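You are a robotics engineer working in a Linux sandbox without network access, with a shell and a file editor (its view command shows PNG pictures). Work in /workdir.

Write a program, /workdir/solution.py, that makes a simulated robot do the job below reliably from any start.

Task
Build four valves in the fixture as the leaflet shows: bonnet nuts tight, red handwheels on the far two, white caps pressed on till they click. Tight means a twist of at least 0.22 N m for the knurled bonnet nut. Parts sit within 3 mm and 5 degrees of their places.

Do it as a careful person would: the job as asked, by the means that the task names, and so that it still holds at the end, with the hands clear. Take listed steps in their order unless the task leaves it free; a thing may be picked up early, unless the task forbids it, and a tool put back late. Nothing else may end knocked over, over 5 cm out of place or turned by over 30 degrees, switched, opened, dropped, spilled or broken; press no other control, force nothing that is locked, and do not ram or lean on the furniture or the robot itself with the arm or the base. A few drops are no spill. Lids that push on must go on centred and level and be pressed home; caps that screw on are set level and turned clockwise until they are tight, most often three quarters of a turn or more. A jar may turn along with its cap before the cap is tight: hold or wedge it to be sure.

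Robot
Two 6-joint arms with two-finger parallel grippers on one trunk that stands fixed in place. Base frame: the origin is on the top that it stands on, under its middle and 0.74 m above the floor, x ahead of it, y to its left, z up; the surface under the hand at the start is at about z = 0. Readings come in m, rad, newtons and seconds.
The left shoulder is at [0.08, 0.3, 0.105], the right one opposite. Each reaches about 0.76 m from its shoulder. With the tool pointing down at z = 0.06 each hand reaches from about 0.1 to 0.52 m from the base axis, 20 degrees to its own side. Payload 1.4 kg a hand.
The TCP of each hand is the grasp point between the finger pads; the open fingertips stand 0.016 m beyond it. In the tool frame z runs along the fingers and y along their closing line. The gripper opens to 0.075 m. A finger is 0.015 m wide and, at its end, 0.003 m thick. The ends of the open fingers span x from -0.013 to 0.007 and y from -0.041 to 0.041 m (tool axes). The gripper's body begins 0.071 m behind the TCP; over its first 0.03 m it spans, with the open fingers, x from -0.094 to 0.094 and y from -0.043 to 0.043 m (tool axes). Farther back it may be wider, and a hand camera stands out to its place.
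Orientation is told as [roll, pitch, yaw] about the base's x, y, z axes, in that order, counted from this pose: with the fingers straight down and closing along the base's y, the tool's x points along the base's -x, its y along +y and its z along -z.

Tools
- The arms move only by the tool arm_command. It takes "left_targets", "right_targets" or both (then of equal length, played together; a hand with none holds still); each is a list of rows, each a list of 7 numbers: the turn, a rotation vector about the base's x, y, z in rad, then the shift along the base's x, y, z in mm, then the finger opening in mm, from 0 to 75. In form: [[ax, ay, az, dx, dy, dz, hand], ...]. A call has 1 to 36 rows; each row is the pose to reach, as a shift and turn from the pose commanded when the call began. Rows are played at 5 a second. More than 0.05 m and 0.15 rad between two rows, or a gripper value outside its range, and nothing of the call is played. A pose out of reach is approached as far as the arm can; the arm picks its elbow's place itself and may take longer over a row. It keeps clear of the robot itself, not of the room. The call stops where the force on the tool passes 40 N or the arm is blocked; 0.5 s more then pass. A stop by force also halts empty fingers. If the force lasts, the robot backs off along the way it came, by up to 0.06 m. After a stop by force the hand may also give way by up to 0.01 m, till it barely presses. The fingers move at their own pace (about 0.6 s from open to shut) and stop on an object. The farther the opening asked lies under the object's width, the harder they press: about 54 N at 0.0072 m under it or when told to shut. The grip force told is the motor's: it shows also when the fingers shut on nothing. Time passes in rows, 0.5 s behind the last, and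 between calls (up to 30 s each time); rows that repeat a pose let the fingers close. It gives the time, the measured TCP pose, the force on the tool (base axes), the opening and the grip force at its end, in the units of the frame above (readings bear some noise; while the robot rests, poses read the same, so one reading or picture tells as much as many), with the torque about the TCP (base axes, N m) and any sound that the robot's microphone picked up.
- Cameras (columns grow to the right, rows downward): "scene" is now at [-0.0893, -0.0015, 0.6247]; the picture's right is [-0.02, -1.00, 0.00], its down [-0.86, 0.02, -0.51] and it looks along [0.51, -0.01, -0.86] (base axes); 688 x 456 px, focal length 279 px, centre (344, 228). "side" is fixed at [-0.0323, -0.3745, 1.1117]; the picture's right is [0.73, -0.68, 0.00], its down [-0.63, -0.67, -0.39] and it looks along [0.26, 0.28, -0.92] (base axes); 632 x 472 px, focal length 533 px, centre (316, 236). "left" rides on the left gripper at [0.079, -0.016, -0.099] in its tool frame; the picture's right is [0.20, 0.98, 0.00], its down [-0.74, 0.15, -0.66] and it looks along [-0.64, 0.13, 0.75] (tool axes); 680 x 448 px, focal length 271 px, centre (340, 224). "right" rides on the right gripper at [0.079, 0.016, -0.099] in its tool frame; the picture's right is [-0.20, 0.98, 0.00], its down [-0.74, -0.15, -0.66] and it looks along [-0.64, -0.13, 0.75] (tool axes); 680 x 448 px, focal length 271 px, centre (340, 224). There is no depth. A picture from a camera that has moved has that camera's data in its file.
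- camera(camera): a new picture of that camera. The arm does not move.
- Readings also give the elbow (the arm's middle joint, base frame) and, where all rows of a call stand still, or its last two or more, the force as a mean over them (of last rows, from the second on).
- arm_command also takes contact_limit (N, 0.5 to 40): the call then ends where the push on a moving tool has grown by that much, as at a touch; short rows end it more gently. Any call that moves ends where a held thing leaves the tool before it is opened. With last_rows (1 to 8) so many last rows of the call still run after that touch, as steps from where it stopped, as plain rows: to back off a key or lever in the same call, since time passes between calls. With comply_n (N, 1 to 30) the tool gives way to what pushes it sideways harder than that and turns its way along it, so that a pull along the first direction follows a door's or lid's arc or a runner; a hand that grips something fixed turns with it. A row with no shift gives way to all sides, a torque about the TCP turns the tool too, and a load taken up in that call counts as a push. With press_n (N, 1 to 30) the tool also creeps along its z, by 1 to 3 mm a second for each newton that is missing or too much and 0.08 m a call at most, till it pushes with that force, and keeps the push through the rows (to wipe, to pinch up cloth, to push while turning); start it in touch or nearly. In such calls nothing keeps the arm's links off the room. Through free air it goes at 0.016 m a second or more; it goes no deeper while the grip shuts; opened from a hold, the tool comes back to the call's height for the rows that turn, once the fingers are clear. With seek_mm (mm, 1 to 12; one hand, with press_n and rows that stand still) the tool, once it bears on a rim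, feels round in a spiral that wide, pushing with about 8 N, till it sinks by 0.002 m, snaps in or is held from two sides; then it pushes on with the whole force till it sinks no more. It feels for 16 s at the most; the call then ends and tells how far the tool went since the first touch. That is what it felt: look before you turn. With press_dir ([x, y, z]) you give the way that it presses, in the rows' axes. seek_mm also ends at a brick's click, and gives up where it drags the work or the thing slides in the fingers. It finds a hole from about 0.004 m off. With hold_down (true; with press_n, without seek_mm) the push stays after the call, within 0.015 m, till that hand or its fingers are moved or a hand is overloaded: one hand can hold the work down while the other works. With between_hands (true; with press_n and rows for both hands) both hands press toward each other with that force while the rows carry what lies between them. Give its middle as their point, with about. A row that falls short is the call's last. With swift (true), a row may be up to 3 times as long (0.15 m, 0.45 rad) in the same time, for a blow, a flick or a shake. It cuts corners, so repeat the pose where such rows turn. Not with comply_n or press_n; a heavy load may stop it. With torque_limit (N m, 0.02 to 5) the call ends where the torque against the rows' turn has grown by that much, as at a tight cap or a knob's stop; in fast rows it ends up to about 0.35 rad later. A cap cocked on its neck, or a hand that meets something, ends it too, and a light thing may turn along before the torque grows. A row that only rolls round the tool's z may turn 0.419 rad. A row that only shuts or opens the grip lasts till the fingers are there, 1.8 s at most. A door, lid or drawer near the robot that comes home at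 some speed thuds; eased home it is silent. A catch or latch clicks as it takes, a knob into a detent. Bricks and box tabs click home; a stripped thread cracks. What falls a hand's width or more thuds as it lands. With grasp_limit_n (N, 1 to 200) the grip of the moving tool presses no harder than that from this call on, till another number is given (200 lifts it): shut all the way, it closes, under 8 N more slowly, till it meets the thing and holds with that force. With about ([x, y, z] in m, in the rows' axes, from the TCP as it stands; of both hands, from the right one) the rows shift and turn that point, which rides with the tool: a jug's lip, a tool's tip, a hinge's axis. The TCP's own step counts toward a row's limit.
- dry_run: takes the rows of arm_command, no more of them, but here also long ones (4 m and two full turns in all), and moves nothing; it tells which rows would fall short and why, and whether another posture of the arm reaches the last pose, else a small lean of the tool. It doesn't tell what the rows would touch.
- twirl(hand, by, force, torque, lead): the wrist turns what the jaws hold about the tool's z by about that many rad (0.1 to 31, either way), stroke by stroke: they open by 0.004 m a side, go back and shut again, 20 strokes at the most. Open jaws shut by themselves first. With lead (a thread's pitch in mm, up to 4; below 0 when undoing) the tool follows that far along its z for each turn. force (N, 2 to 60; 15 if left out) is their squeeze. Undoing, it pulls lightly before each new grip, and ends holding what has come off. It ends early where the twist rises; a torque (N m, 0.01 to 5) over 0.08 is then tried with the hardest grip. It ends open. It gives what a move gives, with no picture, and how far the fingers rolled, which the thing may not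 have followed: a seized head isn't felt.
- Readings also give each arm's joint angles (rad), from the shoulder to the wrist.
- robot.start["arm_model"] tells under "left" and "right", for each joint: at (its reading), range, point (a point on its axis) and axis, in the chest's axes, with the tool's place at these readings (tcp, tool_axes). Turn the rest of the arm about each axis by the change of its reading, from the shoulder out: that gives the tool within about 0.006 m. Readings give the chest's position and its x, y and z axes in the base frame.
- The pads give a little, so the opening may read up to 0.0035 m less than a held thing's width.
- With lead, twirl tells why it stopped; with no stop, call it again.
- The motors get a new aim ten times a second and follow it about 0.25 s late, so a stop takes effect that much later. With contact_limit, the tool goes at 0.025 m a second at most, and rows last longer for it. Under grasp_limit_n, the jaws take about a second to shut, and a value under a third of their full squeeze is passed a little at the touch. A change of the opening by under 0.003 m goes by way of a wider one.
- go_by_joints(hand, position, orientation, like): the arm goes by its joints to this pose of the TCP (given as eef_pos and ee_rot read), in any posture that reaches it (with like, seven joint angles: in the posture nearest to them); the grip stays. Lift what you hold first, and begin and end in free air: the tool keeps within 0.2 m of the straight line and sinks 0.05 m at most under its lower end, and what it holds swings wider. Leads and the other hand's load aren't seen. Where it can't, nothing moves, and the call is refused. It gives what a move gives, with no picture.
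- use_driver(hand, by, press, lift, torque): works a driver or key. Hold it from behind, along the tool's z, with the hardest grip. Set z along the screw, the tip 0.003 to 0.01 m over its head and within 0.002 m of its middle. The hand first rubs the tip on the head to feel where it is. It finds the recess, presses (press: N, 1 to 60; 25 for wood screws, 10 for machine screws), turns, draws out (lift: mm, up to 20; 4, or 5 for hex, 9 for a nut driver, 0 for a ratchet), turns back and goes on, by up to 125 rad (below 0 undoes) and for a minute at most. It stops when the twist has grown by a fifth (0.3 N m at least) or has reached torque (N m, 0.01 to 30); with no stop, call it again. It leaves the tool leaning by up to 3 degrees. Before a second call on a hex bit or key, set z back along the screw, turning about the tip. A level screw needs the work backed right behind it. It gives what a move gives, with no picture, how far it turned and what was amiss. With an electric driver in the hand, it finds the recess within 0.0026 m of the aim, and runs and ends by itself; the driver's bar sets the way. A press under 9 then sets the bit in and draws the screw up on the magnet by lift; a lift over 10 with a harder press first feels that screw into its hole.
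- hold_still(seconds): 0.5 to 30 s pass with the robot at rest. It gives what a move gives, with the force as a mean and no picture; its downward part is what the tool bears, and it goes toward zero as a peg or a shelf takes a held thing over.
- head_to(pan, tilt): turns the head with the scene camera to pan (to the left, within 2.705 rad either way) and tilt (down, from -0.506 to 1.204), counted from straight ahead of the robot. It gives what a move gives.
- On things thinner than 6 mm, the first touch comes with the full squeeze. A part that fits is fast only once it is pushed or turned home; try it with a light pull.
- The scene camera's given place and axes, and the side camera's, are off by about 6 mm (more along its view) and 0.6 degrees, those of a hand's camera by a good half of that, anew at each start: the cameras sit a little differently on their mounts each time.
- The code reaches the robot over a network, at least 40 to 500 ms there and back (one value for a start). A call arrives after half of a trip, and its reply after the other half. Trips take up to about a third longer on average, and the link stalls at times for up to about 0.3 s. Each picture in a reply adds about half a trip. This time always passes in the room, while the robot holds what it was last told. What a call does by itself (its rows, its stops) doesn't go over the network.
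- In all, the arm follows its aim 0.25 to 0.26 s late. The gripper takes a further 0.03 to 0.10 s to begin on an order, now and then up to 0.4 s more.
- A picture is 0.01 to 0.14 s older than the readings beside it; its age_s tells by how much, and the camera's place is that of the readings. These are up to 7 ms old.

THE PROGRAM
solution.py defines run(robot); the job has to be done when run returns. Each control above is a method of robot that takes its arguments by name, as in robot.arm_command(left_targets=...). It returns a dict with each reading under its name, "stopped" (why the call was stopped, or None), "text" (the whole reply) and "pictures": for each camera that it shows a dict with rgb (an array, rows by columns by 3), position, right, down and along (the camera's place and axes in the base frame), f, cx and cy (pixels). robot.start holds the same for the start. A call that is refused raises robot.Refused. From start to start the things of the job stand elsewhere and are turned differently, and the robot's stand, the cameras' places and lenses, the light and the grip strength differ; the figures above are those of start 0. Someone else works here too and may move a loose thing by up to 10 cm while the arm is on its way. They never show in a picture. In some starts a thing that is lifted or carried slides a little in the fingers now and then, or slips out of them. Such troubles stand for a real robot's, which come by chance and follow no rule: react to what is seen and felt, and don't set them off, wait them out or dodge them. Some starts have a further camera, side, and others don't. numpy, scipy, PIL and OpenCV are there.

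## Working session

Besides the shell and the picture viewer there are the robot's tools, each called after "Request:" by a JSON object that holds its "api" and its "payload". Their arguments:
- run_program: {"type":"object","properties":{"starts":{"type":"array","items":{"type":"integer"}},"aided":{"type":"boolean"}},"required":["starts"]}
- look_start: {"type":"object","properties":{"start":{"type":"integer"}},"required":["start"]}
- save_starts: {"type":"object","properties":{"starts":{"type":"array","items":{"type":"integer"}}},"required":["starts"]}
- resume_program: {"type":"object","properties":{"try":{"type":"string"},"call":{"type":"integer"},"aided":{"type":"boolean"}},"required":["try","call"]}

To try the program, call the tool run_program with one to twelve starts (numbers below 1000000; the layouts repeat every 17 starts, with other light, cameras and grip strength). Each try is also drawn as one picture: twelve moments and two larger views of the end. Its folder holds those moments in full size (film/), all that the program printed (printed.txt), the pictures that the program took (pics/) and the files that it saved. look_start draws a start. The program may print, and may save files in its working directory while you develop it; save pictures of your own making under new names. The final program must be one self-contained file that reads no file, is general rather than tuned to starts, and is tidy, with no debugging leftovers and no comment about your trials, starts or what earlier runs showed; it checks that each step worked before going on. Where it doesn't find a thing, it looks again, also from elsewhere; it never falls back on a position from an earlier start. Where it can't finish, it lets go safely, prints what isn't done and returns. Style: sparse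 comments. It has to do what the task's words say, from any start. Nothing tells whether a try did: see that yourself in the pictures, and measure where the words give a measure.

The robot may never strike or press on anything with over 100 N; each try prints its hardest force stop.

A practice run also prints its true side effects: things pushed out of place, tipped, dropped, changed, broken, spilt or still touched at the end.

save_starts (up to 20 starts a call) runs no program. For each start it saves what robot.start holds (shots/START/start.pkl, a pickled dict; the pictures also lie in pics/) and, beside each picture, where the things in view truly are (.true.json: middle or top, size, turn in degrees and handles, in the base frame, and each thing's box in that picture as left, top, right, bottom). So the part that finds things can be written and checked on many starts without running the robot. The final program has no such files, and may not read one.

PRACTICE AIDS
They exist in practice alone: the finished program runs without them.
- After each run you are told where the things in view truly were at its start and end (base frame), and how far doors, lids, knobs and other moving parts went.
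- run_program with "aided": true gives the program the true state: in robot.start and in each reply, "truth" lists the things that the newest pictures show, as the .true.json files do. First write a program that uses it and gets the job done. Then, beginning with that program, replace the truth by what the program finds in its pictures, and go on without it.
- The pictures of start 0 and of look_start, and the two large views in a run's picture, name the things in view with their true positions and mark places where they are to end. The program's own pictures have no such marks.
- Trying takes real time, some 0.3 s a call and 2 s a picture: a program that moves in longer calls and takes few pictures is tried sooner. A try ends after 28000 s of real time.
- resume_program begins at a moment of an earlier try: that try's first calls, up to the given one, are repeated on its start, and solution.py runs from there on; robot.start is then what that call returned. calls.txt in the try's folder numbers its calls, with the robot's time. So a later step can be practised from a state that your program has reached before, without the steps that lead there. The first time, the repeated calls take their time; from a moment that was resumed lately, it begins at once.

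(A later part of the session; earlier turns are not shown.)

```bash
cd /workdir; cat src/a_kin.py src/b_vis.py
```

```text
"""Builds four three-way valves in the fixture: bodies, spindles, bonnet nuts, handwheels, caps."""
import contextlib
import itertools
import re

import cv2
import numpy as np
from scipy.optimize import least_squares
from scipy.spatial.transform import Rotation

from dbg import dbg, snap, checkpoint  # DEV
cv2.setNumThreads(1)

# ---------------------------------------------------------------- geometry and kinematics

UP = np.array([0.0, 0.0, 1.0])
DOWN = np.diag([-1.0, 1.0, -1.0])
BASES = {"left": np.array([0.06, 0.3, 0.105]), "right": np.array([0.06, -0.3, 0.105])}
LINKS = np.array([[0.02, 0, 0], [0, 0, 0.264], [0.245, 0, 0.06], [0, 0, -0.074], [0, 0, 0], [-0.044, 0, -0.1663]])
AXES = np.eye(3)[[2, 1, 1, 1, 0, 2]]
LOW = np.array([-2.58, -1.536, -1.536, -3.107, -1.536, -2.059])
HIGH = np.array([2.58, 2.059, 1.483, -0.035, 1.536, 2.059])


def unit(v):
    return v / np.maximum(np.linalg.norm(v, axis=-1, keepdims=True), 1e-12)


def turn(vector):
    return Rotation.from_rotvec(vector).as_matrix()


def turn_of(matrix):
    return Rotation.from_matrix(matrix).as_rotvec()


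def rot_z(angle):
    c, s = np.cos(angle), np.sin(angle)
    return np.array([[c, -s, 0], [s, c, 0], [0, 0, 1.0]])


def rot_y(angle):
    c, s = np.cos(angle), np.sin(angle)
    return np.array([[c, 0, s], [0, 1.0, 0], [-s, 0, c]])


def pose(R=np.eye(3), p=(0, 0, 0)):
    T = np.eye(4)
    T[:3, :3], T[:3, 3] = R, p
    return T


def poses(R, p):
    T = np.tile(np.eye(4), (len(R), 1, 1))
    T[:, :3, :3], T[:, :3, 3] = R, p
    return T


def inv(T):
    return pose(T[:3, :3].T, -T[:3, :3].T @ T[:3, 3])


def apply(T, points):
    return np.asarray(points) @ T[:3, :3].T + T[:3, 3]


def lifted(T, height):
    return pose(p=UP * height) @ T


def moved(T, twist, pivot):
    R = turn(twist[:3])
    return pose(R, pivot - R @ pivot + twist[3:]) @ T


def tilt_of(T):
    return np.arccos(np.clip(T[2, 2], -1, 1))


def heading(v):
    return np.arctan2(v[1], v[0])


def gap(a, b):
    return np.linalg.norm(np.asarray(a)[..., :2] - np.asarray(b)[..., :2], axis=-1)


def between(A, B, count):
    change, shift = turn_of(B[:3, :3] @ A[:3, :3].T), B[:3, 3] - A[:3, 3]
    return [pose(turn(change * t) @ A[:3, :3], A[:3, 3] + shift * t) for t in np.arange(1, count + 1) / count]


def chain(side, postures):
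    """Tool poses and joint places for rows of joint angles."""
    R, points = np.eye(3), [np.tile(BASES[side], (len(postures), 1))]
    for angles, axis, link in zip(np.transpose(postures), AXES, LINKS):
        R = R @ turn(angles[:, None] * axis)
        points.append(points[-1] + R @ link)
    return poses(R @ DOWN, points[-1]), np.stack(points, 1)


def inverse(side, T):
    """Joint angles, elbow up, for one or many tool poses; NaN beyond the arm's length."""
    R = T[..., :3, :3] @ DOWN
    w = T[..., :3, 3] - R @ LINKS[5] - BASES[side]
    q1 = np.arctan2(w[..., 1], w[..., 0])
    c, s = np.cos(q1)[..., None], np.sin(q1)[..., None]
    outward, sideways = c * R[..., 0, :] + s * R[..., 1, :], c * R[..., 1, :] - s * R[..., 0, :]
    pitch = np.arctan2(outward[..., 2], R[..., 2, 2])
    x = np.hypot(w[..., 0], w[..., 1]) - 0.02 + 0.074 * np.sin(pitch)
    z = w[..., 2] + 0.074 * np.cos(pitch)
    upper, fore, span = 0.264, np.hypot(0.245, 0.06), np.hypot(x, z)
    span = np.where((span > 0.08) & (span < upper + fore), span, np.nan)
    q2 = np.arctan2(x, z) - np.arccos((upper ** 2 + span ** 2 - fore ** 2) / (2 * upper * span))
    q3 = np.arctan2(x - upper * np.sin(q2), z - upper * np.cos(q2)) - np.arctan2(0.245, 0.06) - q2
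    return np.stack([q1, q2, q3, pitch - q2 - q3, -np.arcsin(np.clip(sideways[..., 2], -1, 1)),
                     np.arctan2(sideways[..., 0], sideways[..., 1])], -1)


def slack(q):
    """How far a posture keeps from the joints' ends and from the stretched elbow (rad)."""
    ends = np.minimum(q - LOW, HIGH - q).min(-1)
    return np.nan_to_num(np.minimum(ends, (q[..., 2] + 1.15) / 4), nan=-1.0)


# ---------------------------------------------------------------- models of the fixture, the parts and the hand

PLATE_TOP = 0.0142
NESTS = np.array([[0.048, 0.055], [0.048, -0.055], [-0.048, 0.055], [-0.048, -0.055]])
PLATE = np.array([[-0.1029, -0.1041, 0], [0.0794, 0.1041, PLATE_TOP]])
LUGS = np.array([[-0.026, -0.126, 0], [0.003, 0.126, 0.008]])
BLOCKS = np.array([[[x + cx - dx, y + s * cy - dy, PLATE_TOP], [x + cx + dx, y + s * cy + dy, PLATE_TOP + 0.011]]
                   for x, y in NESTS for s in (-1, 1)
                   for cx, cy, dx, dy in ((-0.02115, 0.02165, 0.00887, 0.00936), (0.0158, 0.0235, 0.0035, 0.0085))])
FINGER = np.array([[-24.8, 0, -8.1], [-5.8, 0, 15.3], [4.9, 0.1, 15.6], [5.8, 2.6, 15.7], [6.5, 7.2, -12.6],
                   [7.9, 23.3, -54.8]]) / 1000


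def corners(box):
    return np.array(list(itertools.product(*np.transpose(box))))


def points_along(a, b, count, sign):
    """Edge rows: point, tangent, and +1 or -1 if the left side is brighter or darker (0: unknown)."""
    a, b = np.asarray(a), np.asarray(b)
    return np.c_[np.linspace(a, b, count + 2)[1:-1], np.tile([*unit(b - a), sign], (count, 1))]


def all_block_edges():
    """Edge rows, each with a face that must look at the eye and one that must look away."""
    rows, normals = [], np.array([[0, 1, 0], [-1, 0, 0], [0, -1, 0], [1, 0, 0], [0, 1, 0]])
    for (x0, y0, z0), (x1, y1, z1) in BLOCKS:
        ring = [(x1, y1), (x0, y1), (x0, y0), (x1, y0), (x1, y1)]
        for a, b, face, following in zip(ring, ring[1:], normals, normals[1:]):
            count = 5 if gap(a, b) > 0.012 else 2
            for start, end, n, front, back in (((*a, z1), (*b, z1), count, UP, -UP), ((*a, z0), (*b, z0), count, face, -UP),
                                               ((*b, z0), (*b, z1), 2, face, following), ((*b, z1), (*b, z0), 2, following, face)):
                rows.append(np.c_[points_along(start, end, n, 1), np.tile([*front, *back], (n, 1))])
    return np.vstack(rows)


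BLOCK_EDGES = all_block_edges()


def block_edges(eye):
    toward = eye - BLOCK_EDGES[:, :3]
    return BLOCK_EDGES[((toward * BLOCK_EDGES[:, 7:10]).sum(1) > 0) & ((toward * BLOCK_EDGES[:, 10:]).sum(1) < 0)]


def open_finger_edges(width):
    outlines = [((FINGER + [0, width / 2, 0]) * [1, s, 1], s) for s in (1, -1)]
    return np.vstack([points_along(a, b, count, s) for outline, s in outlines
                      for a, b, count in zip(outline, outline[1:], (14, 5, 2, 10, 12))])


def hand_hulls(width):
    tip = np.vstack([FINGER[:5], [[0.0065, 0, -0.0126], [-0.028, 0.007, -0.0126], [-0.0058, 0.0026, 0.0153]]])
    root = np.vstack([corners([[-0.028, 0, -0.0126], [0.0065, 0.0072, -0.0126]]),
                      corners([[-0.07, 0, -0.075], [0.008, 0.027, -0.06]])])
    rail = corners([[-0.094, -0.05 - width / 4, -0.15], [0.01, 0.05 + width / 4, -0.06]])
    return [(hull + [0, width / 2, 0]) * [1, s, 1] for hull in (tip, root) for s in (1, -1)] + [rail]


def hand_balls(width, camera):
    """Balls (x, y, z, radius) in the tool frame that fill the fingers, the gripper and its camera."""
    finger = [(x, y, z, y) for y, z, xs in ((1.6, 14.2, (-6, -1, 4.5)), (2.4, 6, (-12, -4, 4)), (3.2, -4, (-20, -8, 3)),
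                                            (4.5, -16, (-28, -13, 2)), (7.5, -30, (-36, -18, 0)),
                                            (11, -47, (-46, -25, -3)), (14, -66, (-60, -33, -6))) for x in xs]
    finger = np.array(finger) / 1000 + [0, width / 2, 0, 0]
    body = [(x, y, -88, 17) for x in (-77, -44, -10) for y in (-32, 0, 32)]
    body += [(-44, 0, z, 42) for z in (-125, -166)] + [(35, 0, -125, 22), (86, 1000 * camera[1], -108, 27)]
    return np.vstack([finger, finger * [1, -1, 1, 1], np.array(body) / 1000])


class Shape:
    """A part, in mm: cylinders (axis, radius, from, to), circular marks (axis, radius, height, contrast sign),
    and the height and diameter at which it is gripped."""

    def __init__(self, cylinders, marks, grip, width):
        self.cylinders = [(np.roll(np.eye(3), 2 - axis, 0), r / 1000, a / 1000, b / 1000) for axis, r, a, b in cylinders]
        self.marks = np.vstack([self.circle(np.roll(np.eye(3), 2 - axis, 0), r / 1000, z / 1000, sign, 16 + 4 * int(r / 2))
                                for axis, r, z, sign in marks])
        self.grip, self.width = grip / 1000, width / 1000
        self.hulls = [np.vstack([self.circle(A, r, z, 0, 20)[:, :3] for z in (a, b)]) for A, r, a, b in self.cylinders]
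        self.points = np.vstack(self.hulls)
        self.foot, self.top = self.points[:, 2].min(), self.points[:, 2].max()
        self.middle, self.radius = UP * (self.foot + self.top) / 2, gap(self.points, (0, 0)).max()

    @staticmethod
    def circle(A, radius, z, sign, count):
        angles = np.arange(count) * 2 * np.pi / count
        c, s = np.cos(angles), np.sin(angles)
        return np.c_[np.c_[radius * c, radius * s, z + 0 * c] @ A, np.c_[-s, c, 0 * c] @ A, sign + 0 * c]

    def hides(self, points, eye):
        hidden = np.zeros(len(points), bool)
        for A, radius, z0, z1 in self.cylinders:
            p, d = points @ A.T, unit(eye - points) @ A.T + 1e-9
            a, b = (d[:, :2] ** 2).sum(1), (p[:, :2] * d[:, :2]).sum(1)
            half = np.sqrt(np.maximum(b ** 2 - a * ((p[:, :2] ** 2).sum(1) - (radius - 1e-4) ** 2), 0))
            ends = np.sort((np.array([z0 + 1e-4, z1 - 1e-4]) - p[:, 2:]) / d[:, 2:], 1)
            enter, leave = np.maximum((-b - half) / a, ends[:, 0]), np.minimum((-b + half) / a, ends[:, 1])
            hidden |= leave > np.maximum(enter, 0)
        return hidden

    def edges(self, eye):
        rows = [self.marks]
        for A, radius, z0, z1 in self.cylinders:
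            x, y, _ = A @ eye
            if np.hypot(x, y) > 2 * radius and z1 - z0 > 0.012 and radius < 0.02:
                for s in (1, -1):
                    angle = np.arctan2(y, x) + s * np.arccos(radius / np.hypot(x, y))
                    side = radius * (np.cos(angle) * A[0] + np.sin(angle) * A[1])
                    rows.append(points_along(side + z0 * A[2], side + z1 * A[2], int((z1 - z0) / 0.0018), 0))
        rows = np.vstack(rows)
        return rows[~self.hides(rows[:, :3], eye)]

    def distance(self, points):
        nearest = np.inf
        for A, radius, z0, z1 in self.cylinders:
            p = points @ A.T
            out, over = np.hypot(p[..., 0], p[..., 1]) - radius, np.maximum(z0 - p[..., 2], p[..., 2] - z1)
            nearest = np.minimum(nearest, np.hypot(np.maximum(out, 0), np.maximum(over, 0)) + np.minimum(np.maximum(out, over), 0))
        return nearest

    def resting(self, R, place, level=0.0):
        """The pose with this orientation whose middle is over the place and that touches the level."""
        return pose(R, [*(place[:2] - (R @ self.middle)[:2]), level - (self.points @ R[2]).min()])


WHEEL = Shape([(2, 22, 0, 13.1), (2, 9.3, 13.1, 13.9)],
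              [(2, 17.2, 13.1, -1), (2, 9.3, 13.9, 1), (2, 4.4, 13.9, -1), (2, 4.4, 0, 1)], 12, 45)
SHAPES = {
    "body": Shape([(1, 10.55, -24, 24), (1, 11.5, -38.1, -24), (1, 11.5, 24, 38.1), (0, 10.55, -22.5, 0), (0, 11.5, -36.8, -22.5),
                   (2, 13.9, 0, 37.4), (2, 12.8, 37.4, 38.6), (2, 6, -12.4, -9)],
                  [(1, 6.7, -38.1, 0), (1, 6.7, 38.1, 0), (0, 6.7, -36.8, 0)] + [(2, 10.2, 38.6, -1)] * 2, 34, 28),
    "spindle": Shape([(2, 9.1, 0, 21.5), (2, 13.1, 21.5, 23.6), (2, 6.3, 23.6, 40), (2, 3.9, 40, 61.6), (2, 2.7, 61.6, 64)],
                     [(2, 13.1, 23.6, 0), (2, 6.0, 40, 0), (2, 3.9, 61.6, 0), (2, 2.7, 64, 0)], 37, 12.6),
    "nut": Shape([(2, 17.9, 0, 15.3), (2, 10.8, 15.3, 18)],
                 [(2, 17.9, 15.3, 0), (2, 10.2, 18, 0), (2, 7.1, 18, 0), (2, 14.3, 0, 0)], 12.5, 36.5),
    "red wheel": WHEEL,
    "blue wheel": WHEEL,
    "cap": Shape([(2, 7.5, 0, 1), (2, 8.5, 1, 13.2), (2, 3, 13.2, 14.4)], [(2, 8.5, 13.2, 0), (2, 8.5, 1, 0), (2, 4.2, 0, 1)], 13, 17),
}

# ---------------------------------------------------------------- pictures


def sample(image, pixels, how=cv2.INTER_LINEAR):
    pixels = np.clip(pixels, -9999, 9999).astype(np.float32)
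    if pixels.ndim == 2:
        return sample(image, pixels[None], how)[0] if len(pixels) else image[0, :0]
    return cv2.remap(image, pixels[..., 0], pixels[..., 1], how)


def disc(radius):
    return cv2.getStructuringElement(cv2.MORPH_ELLIPSE, (2 * radius + 1,) * 2)


def grid(reach, step, axes=np.eye(3)[:2]):
    ticks = np.arange(-round(reach / step), round(reach / step) + 1) * step
    return np.array(list(itertools.product(ticks, repeat=len(axes)))) @ axes


class View:
    def __init__(self, picture):
        self.rgb = np.ascontiguousarray(picture["rgb"])
        self.f, self.centre = picture["f"], np.array([picture["cx"], picture["cy"]]) - 0.5
        axes = np.array([picture["right"], picture["down"], picture["along"]]).T
        self.T = pose(turn(turn_of(axes)), picture["position"])
        self.soft = cv2.GaussianBlur(self.rgb.astype(np.float32), (0, 0), 0.7)
        light = np.log(cv2.GaussianBlur(self.soft, (0, 0), 1.0) + 20)
        self.slopes = [cv2.Sobel(light, -1, 1, 0) / 8, cv2.Sobel(light, -1, 0, 1) / 8]
        self.free = np.zeros(self.rgb.shape[:2], np.uint8)
        self.free[3:-3, 3:-3] = 1

    def project(self, points):
        local = (points - self.T[:3, 3]) @ self.T[:3, :3]
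        return local[..., :2] / np.maximum(local[..., 2:], 0.004) * self.f + self.centre

    def on_level(self, pixels, z):
        flat = (np.asarray(pixels, float) - self.centre) / self.f
        rays = np.concatenate([flat, np.ones_like(flat[..., :1])], -1) @ self.T[:3, :3].T
        return self.T[:3, 3] + rays * (z - self.T[2, 3]) / np.minimum(rays[..., 2:], -0.01)

    def cover(self, hulls, grow=0):
        mask = np.zeros_like(self.free)
        for hull in hulls:
            depth = (hull - self.T[:3, 3]) @ self.T[:3, 2] - 0.02
            front = depth > 0
            if front.any():
                share = depth[front, None] / (depth[front, None] - depth[~front])
                cuts = hull[front, None] + share[..., None] * (hull[~front] - hull[front, None])
                pixels = self.project(np.vstack([hull[front], cuts.reshape(-1, 3)]))
                cv2.fillConvexPoly(mask, cv2.convexHull((pixels * 16).astype(np.int32)), 1, shift=4)
        return cv2.dilate(mask, disc(grow)) if grow else mask

    def without(self, hulls, grow=3):
        return self.free & (1 - self.cover(hulls, grow))

    def colours(self):
        """Masks by hue, measured against the green mat so that a colour cast cancels."""
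        light = np.log(cv2.GaussianBlur(self.soft, (0, 0), 0.6) + 8)
        red, blue = light[..., 0] - light[..., 1], light[..., 2] - light[..., 1]
        green = (red < -0.1) & (blue < 0) & (red + blue < -0.28) & (red + blue > -0.55)
        mat = [np.median(c[green][::7]) for c in (red, blue, light[..., 1])] if green.sum() > 3000 else (-0.24, -0.14, 4.8)
        red, blue, bright = red - mat[0], blue - mat[1], light.min(2) - mat[2]
        masks = {"red": (red > 0.65) & (blue > -0.2), "blue": (blue > 0.38) & (red < 0.02)}
        masks["mat"] = (red + 0.4 * blue < 0.11) & (np.abs(blue) < 0.15) & (bright > -1.3)
        masks["brass"] = (red - blue > 0.3) & (blue < -0.07) & (red > 0.07) & ~masks["red"]
        glint = (bright > 0.25) & (blue < 0.6 * red) & ~masks["mat"]
        for _ in range(8):
            masks["brass"] |= glint & (cv2.dilate(masks["brass"].astype(np.uint8), disc(1)) > 0)
        coloured = cv2.dilate((masks["red"] | masks["blue"] | masks["brass"]).astype(np.uint8), disc(2)) > 0
        masks["grey"] = ~(masks["mat"] | coloured)
        masks["white"], masks["dark"] = masks["grey"] & (bright > 0.1), bright < -0.7
        masks["slate"] = masks["grey"] & (blue - 0.4 * red > 0.06)
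        return {name: mask.astype(np.uint8) for name, mask in masks.items()}


def shown_edges(view, edges, T, free):
    rows = edges(apply(inv(T), view.T[:3, 3]))
    points = apply(T, rows[:, :3])
    pixels = view.project(points)
    along = unit(view.project(points + rows[:, 3:6] @ T[:3, :3].T * 1e-5) - pixels)
    keep = sample(free, pixels, cv2.INTER_NEAREST) > 0
    return points[keep], pixels[keep], (along[:, ::-1] * [1, -1])[keep], rows[keep, 6]


def best_shift(view, edges, T, shifts, free):
    """The model's pose under the shift that lays most of its edges on edges of the picture, and that share."""
    points, _, normals, signs = shown_edges(view, edges, T, np.ones_like(free))
    if len(points) < 10:
        return T, 0.0
    step = 1 + len(points) // 200
    pixels, (nx, ny), signs = view.project(points[::step] + shifts[:, None]), normals[::step].T[:, :, None], signs[::step]
    gx, gy = (sample(slope, pixels) for slope in view.slopes)
    across = gx * nx + gy * ny
    strength = np.where(signs == 0, (across ** 2).sum(2), np.maximum(across.sum(2) * signs, 0) ** 2 / 3)
    match = (strength / ((gx ** 2 + gy ** 2).sum(2) + 0.04 ** 2)) ** 2
    seen = sample(free, pixels, cv2.INTER_NEAREST)
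    scores = (match * seen).sum(1) / (seen.sum(1) + 0.1 * seen.shape[1])
    return pose(p=shifts[scores.argmax()]) @ T, scores.max()


def nearest_edges(view, pixels, normals, signs, reach):
    """Offset along each normal to the likeliest edge of the picture, and that edge's contrast."""
    steps = np.arange(-reach - 0.75, reach + 0.76, 0.25)
    profile = sample(view.soft, pixels[:, None] + normals[:, None] * steps[:, None], cv2.INTER_CUBIC)
    jump = profile[:, 4:] - profile[:, :-4]
    strength = np.where(signs[:, None] == 0, np.linalg.norm(jump, axis=2), jump.sum(2) * signs[:, None] / 3 ** 0.5)
    before, here, after, steps = strength[:, :-2], strength[:, 1:-1], strength[:, 2:], steps[3:-3]
    peaks = np.where((here >= before) & (here > after) & (here > 4), here, 0)
    k = (np.arange(len(pixels)), (np.sqrt(peaks) * np.exp(-0.5 * (steps / reach) ** 2)).argmax(1))
    bend = np.minimum(before[k] - 2 * here[k] + after[k], -1e-6)
    return steps[k[1]] + 0.25 * np.clip(0.5 * (before[k] - after[k]) / bend, -1, 1), peaks[k]


def fit_edges(view, edges, expected, spread, free, start=None, pivot=None, reaches=(4, 3, 2, 1.5, 1.5)):
    """The pose near the expected one (spread: turn and shift about the pivot) that lays a model's edges on the
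    picture's, with the share and the number of edge points that fit."""
    pivot = expected[:3, 3] if pivot is None else pivot
    change = np.eye(4) if start is None else start @ inv(expected)
    twist, prior = np.r_[turn_of(change[:3, :3]), apply(change, pivot) - pivot], np.diag(1 / np.square(spread))
    for reach in reaches:
        points, pixels, normals, signs = shown_edges(view, edges, moved(expected, twist, pivot), free)
        if len(points) < 10:
            return expected, 0.0, 0
        offsets, contrast = nearest_edges(view, pixels, normals, signs, reach)
        slope = ((view.project(points + np.eye(3)[:, None] * 1e-5) - pixels) * normals).sum(2).T / 1e-5
        J, step = np.c_[np.cross(points - pivot - twist[3:], slope), slope], np.zeros(6)
        for scale in np.geomspace(reach, max(0.45, reach / 4), 5):
            weights = 2 * contrast ** 2 / (contrast ** 2 + 12.0 ** 2) / (1 + ((offsets - J @ step) / scale) ** 2) ** 2
            step = np.linalg.solve(J.T @ (J * weights[:, None]) + prior, J.T @ (weights * offsets) - prior @ twist)
        twist = np.r_[turn_of(turn(step[:3]) @ turn(twist[:3])), twist[3:] + step[3:]]
    good = (np.abs(offsets - J @ step) < 0.7) & (contrast > 5)
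    return moved(expected, twist, pivot), good.mean(), good.sum()


def find_pattern(view, image, boxes, surround):
    """Where, seen from above, the image is highest on the boxes' tops and low round them; and how well that matches."""
    cell = 0.003
    xs, ys = np.arange(-0.1, 0.8, cell), np.arange(-0.85, 0.85, cell)
    level = np.full((len(xs), len(ys)), 0.75 * boxes[0, 1, 2] + 0.25 * boxes[0, 0, 2])
    plan = sample(image.astype(np.float32), view.project(np.stack([*np.meshgrid(xs, ys, indexing="ij"), level], -1)))
    plan += np.random.default_rng(0).normal(0, 0.02, plan.shape).astype(np.float32) - cv2.GaussianBlur(plan, (0, 0), surround)
    patch, best = grid(40 * cell, cell, np.eye(2)).reshape(81, 81, 1, 2), (None, -1.0)
    for yaw in np.radians(np.arange(-90, 91, 3.0)):
        local = patch @ rot_z(yaw)[:2, :2]
        pattern = ((local > boxes[:, 0, :2] - 0.001) & (local < boxes[:, 1, :2] + 0.001)).all(3).any(2).astype(np.float32)
        pattern = cv2.GaussianBlur(pattern, (0, 0), 0.7) - cv2.GaussianBlur(pattern, (0, 0), surround)
        _, score, _, (j, i) = cv2.minMaxLoc(cv2.matchTemplate(plan, pattern, cv2.TM_CCOEFF_NORMED))
        if score > best[1]:
            best = pose(rot_z(yaw), [xs[i + 40], ys[j + 40], 0]), score
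    return best
```

```bash
cd /workdir; cat src/c_bench.py
```

```text
# ---------------------------------------------------------------- what stands on the bench

HUES = {"body": "grey", "spindle": "brass", "nut": "brass", "red wheel": "red", "blue wheel": "blue", "cap": "grey"}
ON_TABLE = [0.01, 0.01, 0.1, 0.01, 0.01, 0.002]
RACK = np.array([[-0.102, -0.023, 0], [0.102, 0.023, 0.021]])
LEAFLET = np.array([[0, -0.215, 0], [0.12, 0.215, 0.31]])
PRINT = np.array([[0.004, -0.208, 0], [0.01, 0.208, 0.31]])
POST = np.array([[0.008, 0, 0], [-0.1, 0, 0.54]])
POST_FOOT = np.array([[-0.048, -0.048, 0], [0.048, 0.048, 0.05]])
ARM_FOOT = np.array([[-0.036, -0.102, 0], [0.036, 0.102, 0.015]])


class Thing:
    def __init__(self, kind, T, merit=0.0, eye=None):
        self.kind, self.shape, self.T, self.merit = kind, SHAPES[kind], T, merit
        self.eye = self.middle + UP if eye is None else eye
        self.origin, self.failures, self.fast = T, 0, False

    @property
    def middle(self):
        return apply(self.T, self.shape.middle)

    @property
    def upright(self):
        return tilt_of(self.T) < 0.35

    def hulls(self):
        return [apply(self.T, hull) for hull in self.shape.hulls]


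def ways_to_lie(kind):
    """Orientations in which a part comes to rest: the usual ones, then those of a part that has fallen."""
    yaws = [rot_z(yaw) for yaw in np.radians(np.arange(0, 360, 15))]
    if kind == "body":
        return yaws, [R @ side for R in yaws for side in (rot_y(1.5), rot_y(-2.35), turn([2.35, 0, 0]), turn([-2.35, 0, 0]))]
    if kind == "spindle":
        return yaws[:1], [R @ rot_y(lean) for R in yaws for lean in (1.38, 1.8)]
    return yaws[:1], [R @ rot_y(np.pi / 2) for R in yaws[:12]]


def match_outline(view, shape, R, level, blob, origin, free):
    """Rests the shape on a level under a blob; gives the overlap of the two outlines and the pose."""
    middle = np.argwhere(blob).mean(0)[::-1] + origin
    height = level + (R @ shape.middle)[2] - (shape.points @ R[2]).min()
    aim = view.on_level(middle, height)
    T, overlap = shape.resting(R, aim, level), 0.0
    for last in (False, True):
        drawn = np.zeros_like(blob)
        for pixels in (view.project(apply(T, shape.points)) - origin).reshape(len(shape.hulls), -1, 2):
            cv2.fillConvexPoly(drawn, cv2.convexHull((np.clip(pixels, -999, 999) * 16).astype(np.int32)), 1, shift=4)
        whole = drawn.sum()
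        drawn &= free
        if drawn.sum() < 0.55 * whole + 1:
            return 0.0, T
        overlap = (drawn & blob).sum() / (drawn | blob).sum() * (drawn.sum() / whole) ** 0.3
        if not last:
            T = pose(p=aim - view.on_level(np.argwhere(drawn).mean(0)[::-1] + origin, height)) @ T
    return overlap, T


def refit(view, shape, T, spread, free, axes=np.eye(3)):
    """Fits a part's edges near a pose, with the spread of turns and shifts given in the axes. Gives the pose, the share
    of its edges that fit, and the weight of that evidence."""
    frame, camera = pose(axes), view.T
    T, view.T = inv(frame) @ T, inv(frame) @ camera
    pixel = np.linalg.norm(T[:3, 3] - view.T[:3, 3]) / view.f
    shifts = grid(2, min(1, 1.2 * pixel / max(spread[3:])), np.diag(spread[3:])[np.argsort(spread[3:])[1:]])
    start, _ = best_shift(view, shape.edges, T, shifts, free)
    T, share, count = fit_edges(view, shape.edges, T, spread, free, start, apply(T, UP * shape.grip), (3, 2, 1.5, 1.5))
    view.T = camera
    return frame @ T, share * min(1, count / 20), count * (1 - 0.55 / max(share, 0.1))


def sharpen(view, shape, T, free, play=0.003, rise=0.0015):
    """Refines the pose of a resting part; it may be turned a little, lean in the rack or be upside down."""
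    pixel = np.linalg.norm(T[:3, 3] - view.T[:3, 3]) / view.f
    turns, lean = [], 0.007
    if shape is SHAPES["body"]:
        turns = np.outer([-0.08, 0.08, -0.16, 0.16], UP)
    elif shape is SHAPES["spindle"] and 0.08 - 25 * T[2, 3] < tilt_of(T) < 0.5:
        turns, lean = grid(0.14, 0.14), 0.05
    guesses = [(T, 0)] + [(moved(T, np.r_[vector, 0, 0, 0], T[:3, 3]), 3) for vector in turns]
    if shape.top < 0.02 and pixel < 0.0009:
        guesses += [(T @ pose(rot_y(np.pi), 2 * shape.middle), 6 * T[2, 2])]
    fits = [(refit(view, shape, guess, [lean, lean, 0.07, play, play, rise], free), doubt) for guess, doubt in guesses]
    return max(fits, key=lambda fit: fit[0][2] - fit[1])[0][:2]


def identify(view, kinds, level, blob, origin, free):
    """The part that explains a blob best, or None."""
    window = free[origin[1]:origin[1] + blob.shape[0], origin[0]:origin[0] + blob.shape[1]]
    best = (0.0, None)
    for fallen in (0, 1):
        tried = [(*match_outline(view, SHAPES[kind], R, level(kind), blob, origin, window), kind)
                 for kind in kinds for R in ways_to_lie(kind)[fallen]]
        for overlap, T, kind in sorted(tried, key=lambda t: -t[0])[:2]:
            if overlap > 0.5:
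                pixel = np.linalg.norm(T[:3, 3] - view.T[:3, 3]) / view.f
                T, share = sharpen(view, SHAPES[kind], T, free, 0.002 + pixel, 0.002) if pixel < 0.0015 else (T, 0.55)
                score = overlap + 0.5 * share - (0.04 + 70 * pixel) * fallen
                if score > best[0] and overlap + 0.5 * share > 0.85 + 0.05 * fallen:
                    best = score, Thing(kind, T, score - 250 * pixel, view.T[:3, 3])
        if best[0] > 1.15:
            break
    return best[1]


def box_distance(points, box):
    beyond = np.maximum(box[0] - points, points - box[1])
    return np.linalg.norm(np.maximum(beyond, 0), axis=-1) + np.minimum(beyond.max(-1), 0)


def rod_distance(points, a, b):
    along = np.clip(((points - a) * (b - a)).sum(-1) / ((b - a) ** 2).sum(-1), 0, 1)
    return np.linalg.norm(points - a - along[..., None] * (b - a), axis=-1)


def arm_rods(joints):
    """An arm's links as (end, end, radius), from its joint places."""
    foot = joints[..., 0, :] * [1, 1, 0]
    links = ((1, 2, 0.042), (2, 3, 0.045), (3, 4, 0.045), (4, 6, 0.09))
    return [(foot, joints[..., 0, :], 0.043)] + [(joints[..., i, :], joints[..., j, :], radius) for i, j, radius in links]


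class Bench:
    def __init__(self, fixture):
        self.fixture = fixture
        self.leaflet = self.rack = None
        self.loose, self.built, self.arms = [], [[] for _ in NESTS], []

    def stand(self):
        """Where the robot's base frame lies in the bench's."""
        return pose(p=np.mean([arm.foot() for arm in self.arms], 0) - [BASES["left"][0], 0, 0])

    def boxes(self):
        blocks = np.array([BLOCKS[:, 0].min(0), BLOCKS[:, 1].max(0)])
        boxes = {"plate": (self.fixture, PLATE), "lugs": (self.fixture, LUGS), "blocks": (self.fixture, blocks),
                 "leaflet": (self.leaflet, LEAFLET), "print": (self.leaflet, PRINT), "rack": (self.rack, RACK),
                 "post": (self.stand(), POST_FOOT), **{arm.side: (pose(p=arm.foot()), ARM_FOOT) for arm in self.arms}}
        return {name: (T, box) for name, (T, box) in boxes.items() if T is not None}

    def hulls(self, names, margin=0.004):
        return [apply(T, corners(box + [[-margin], [margin]])) for name, (T, box) in self.boxes().items() if name in names]

    def post(self):
        return *apply(self.stand(), POST), 0.028

    def mounted(self):
        return [thing for stack in self.built for thing in stack]

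    def level(self, place, kind):
        """The height of what a part would stand on here; a spindle sinks into the rack."""
        for T, box, height in ((self.rack, RACK, 0.005 if kind == "spindle" else 0.02), (self.fixture, PLATE, PLATE_TOP)):
            if T is not None and box_distance(apply(inv(T), place)[:2], box[:, :2]) < -0.006:
                return height
        return 0.0

    def distance(self, points, ignore=()):
        """Distance of points from everything on the bench but the table and the robot, up to 0.1 m."""
        nearest = np.full(points.shape[:-1], 0.1)
        for T, box in self.boxes().values():
            nearest = np.minimum(nearest, box_distance(apply(inv(T), points), box))
        for thing in self.loose + self.mounted():
            near = np.abs(points - thing.middle).max(-1) < 0.11
            if thing not in ignore and near.any():
                nearest[near] = np.minimum(nearest[near], thing.shape.distance(apply(inv(thing.T), points[near])))
        return nearest

    def robot_hulls(self, view):
        ball = unit(grid(1, 1, np.eye(3)))
        rods = [rod for arm in self.arms for rod in arm_rods(arm.joint_places(arm.q))]
        rods = [(a, b, r) for a, b, r in rods if rod_distance(view.T[:3, 3], a, b) > r + 0.05] + [self.post()]
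        loads = [hull for arm in self.arms for hull in arm.load_hulls()]
        return [np.vstack([a + ball * r, b + ball * r]) for a, b, r in rods] + loads

    def note_leaflet(self, view):
        white = view.colours()["white"] & view.without(self.robot_hulls(view))
        for contour in sorted(cv2.findContours(white, cv2.RETR_EXTERNAL, cv2.CHAIN_APPROX_SIMPLE)[0], key=cv2.contourArea)[:-4:-1]:
            ring = view.on_level(cv2.approxPolyDP(cv2.convexHull(contour), 4, True)[:, 0], 0)
            edges = [(a, b) for a, b in zip(ring, np.roll(ring, 1, 0)) if 0.36 < abs(a[1] - b[1]) < gap(a, b) < 0.5]
            if edges:
                a, b = sorted(min(edges, key=lambda e: e[0][0] + e[1][0]), key=lambda p: p[1])
                if 0.3 < a[0] < 0.9:
                    self.leaflet = pose(rot_z(np.arctan2(a[0] - b[0], b[1] - a[1])) @ rot_y(0.55), (a + b) / 2 - [0.008, 0, 0])
                    return

    def note_rack(self, view):
        masks = view.colours()
        clear = view.without(self.hulls(self.boxes(), 0) + self.robot_hulls(view))
        clear &= 1 - cv2.morphologyEx(1 - masks["mat"], cv2.MORPH_OPEN, disc(20))
        rack, score = find_pattern(view, clear * (masks["slate"] + masks["grey"] - masks["white"]), RACK[None], 12)
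        self.rack = rack if score > 0.55 else None

    def note(self, view, around=None):
        """Brings the list of loose parts up to date with a picture; gives the parts that it shows."""
        masks = view.colours()
        built = [hull for thing in self.mounted() for hull in thing.hulls()]
        clear = view.without(self.hulls(["print"], 0) + self.robot_hulls(view) + built, 2)
        bare = clear & view.without(self.hulls(set(self.boxes()) - {"rack"}), 1)
        for thing in list(self.loose):
            drawn = view.cover(thing.hulls())
            close = np.linalg.norm(thing.middle - view.T[:3, 3]) < 0.4
            if close and sample(clear, view.project(thing.shape.points), cv2.INTER_NEAREST).mean() > 0.7:
                if (drawn & clear & masks[HUES[thing.kind]]).sum() < 0.1 * (drawn & clear).sum():
                    self.loose.remove(thing)
        seen = [thing for hue in ("brass", "red", "blue", "grey")
                for thing in self.parts_in(view, hue, masks, bare if hue == "grey" else clear, around)]
        return [self.merge(thing, around is not None) for thing in seen]

    def parts_in(self, view, hue, masks, free, around):
        mask = cv2.morphologyEx(masks[hue] & free, cv2.MORPH_CLOSE, disc(5 if hue == "brass" else 1)) & (1 - masks["mat"] | masks["dark"])
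        mask = cv2.morphologyEx(cv2.morphologyEx(mask, cv2.MORPH_CLOSE, disc(1)), cv2.MORPH_OPEN, disc(1))
        for contour in cv2.findContours(mask, cv2.RETR_EXTERNAL, cv2.CHAIN_APPROX_NONE)[0]:
            x, y, w, h = cv2.boundingRect(contour)
            place = view.on_level([x + w / 2, y + h / 2], 0.012)
            rays = unit(view.on_level(contour[::2, 0], 0.012) - view.T[:3, 3])
            size = np.linalg.norm(np.ptp(rays, axis=0)) * np.linalg.norm(place - view.T[:3, 3])
            kinds = [kind for kind, shape in SHAPES.items()
                     if HUES[kind] == hue and 0.4 < size / np.linalg.norm(np.ptp(shape.points, axis=0)) < 1.4]
            if (not kinds or rays[:, 2].mean() > -0.35 or min(gap(place, base) for base in BASES.values()) > 0.75
                    or place[0] < -0.1 or (around is not None and gap(place, around) > 0.13)):
                continue
            origin = np.maximum([x - w // 2 - 4, y - h // 2 - 4], 0)
            window = np.s_[origin[1]:y + h + h // 2 + 4, origin[0]:x + w + w // 2 + 4]
            blob = cv2.drawContours(np.zeros_like(mask), [contour], 0, 1, -1)[window] & free[window]
            if hue == "grey" and (blob & masks["white"][window]).sum() < (0.03 if "body" in kinds else 0.15) * blob.sum():
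                continue
            place = view.on_level([x + w / 2, y + h / 2], 0.03)
            thing = identify(view, kinds, lambda kind: self.level(place, kind), blob, origin, free)
            if thing:
                yield thing

    def merge(self, new, fresh):
        """Two sightings are of one part if the line of sight of the poorer passes through the better."""
        for old in sorted(self.loose, key=lambda old: gap(old.middle, new.middle)):
            poorer, better = sorted((old, new), key=lambda thing: thing.merit)
            radius = max(old.shape.radius, new.shape.radius)
            in_line = rod_distance(better.middle, poorer.eye, poorer.middle) < 0.008 + radius and poorer.merit < 0.85
            if HUES[old.kind] == HUES[new.kind] and gap(old.middle, new.middle) < (0.04 if in_line else 0.008) + radius:
                fragment = new.shape.radius < old.shape.radius / 2
                if new.merit > old.merit - 0.25 * fresh + 0.6 * fragment:
                    old.kind, old.shape, old.T, old.merit, old.eye = new.kind, new.shape, new.T, new.merit, new.eye
                return old
        self.loose.append(new)
        return new
```

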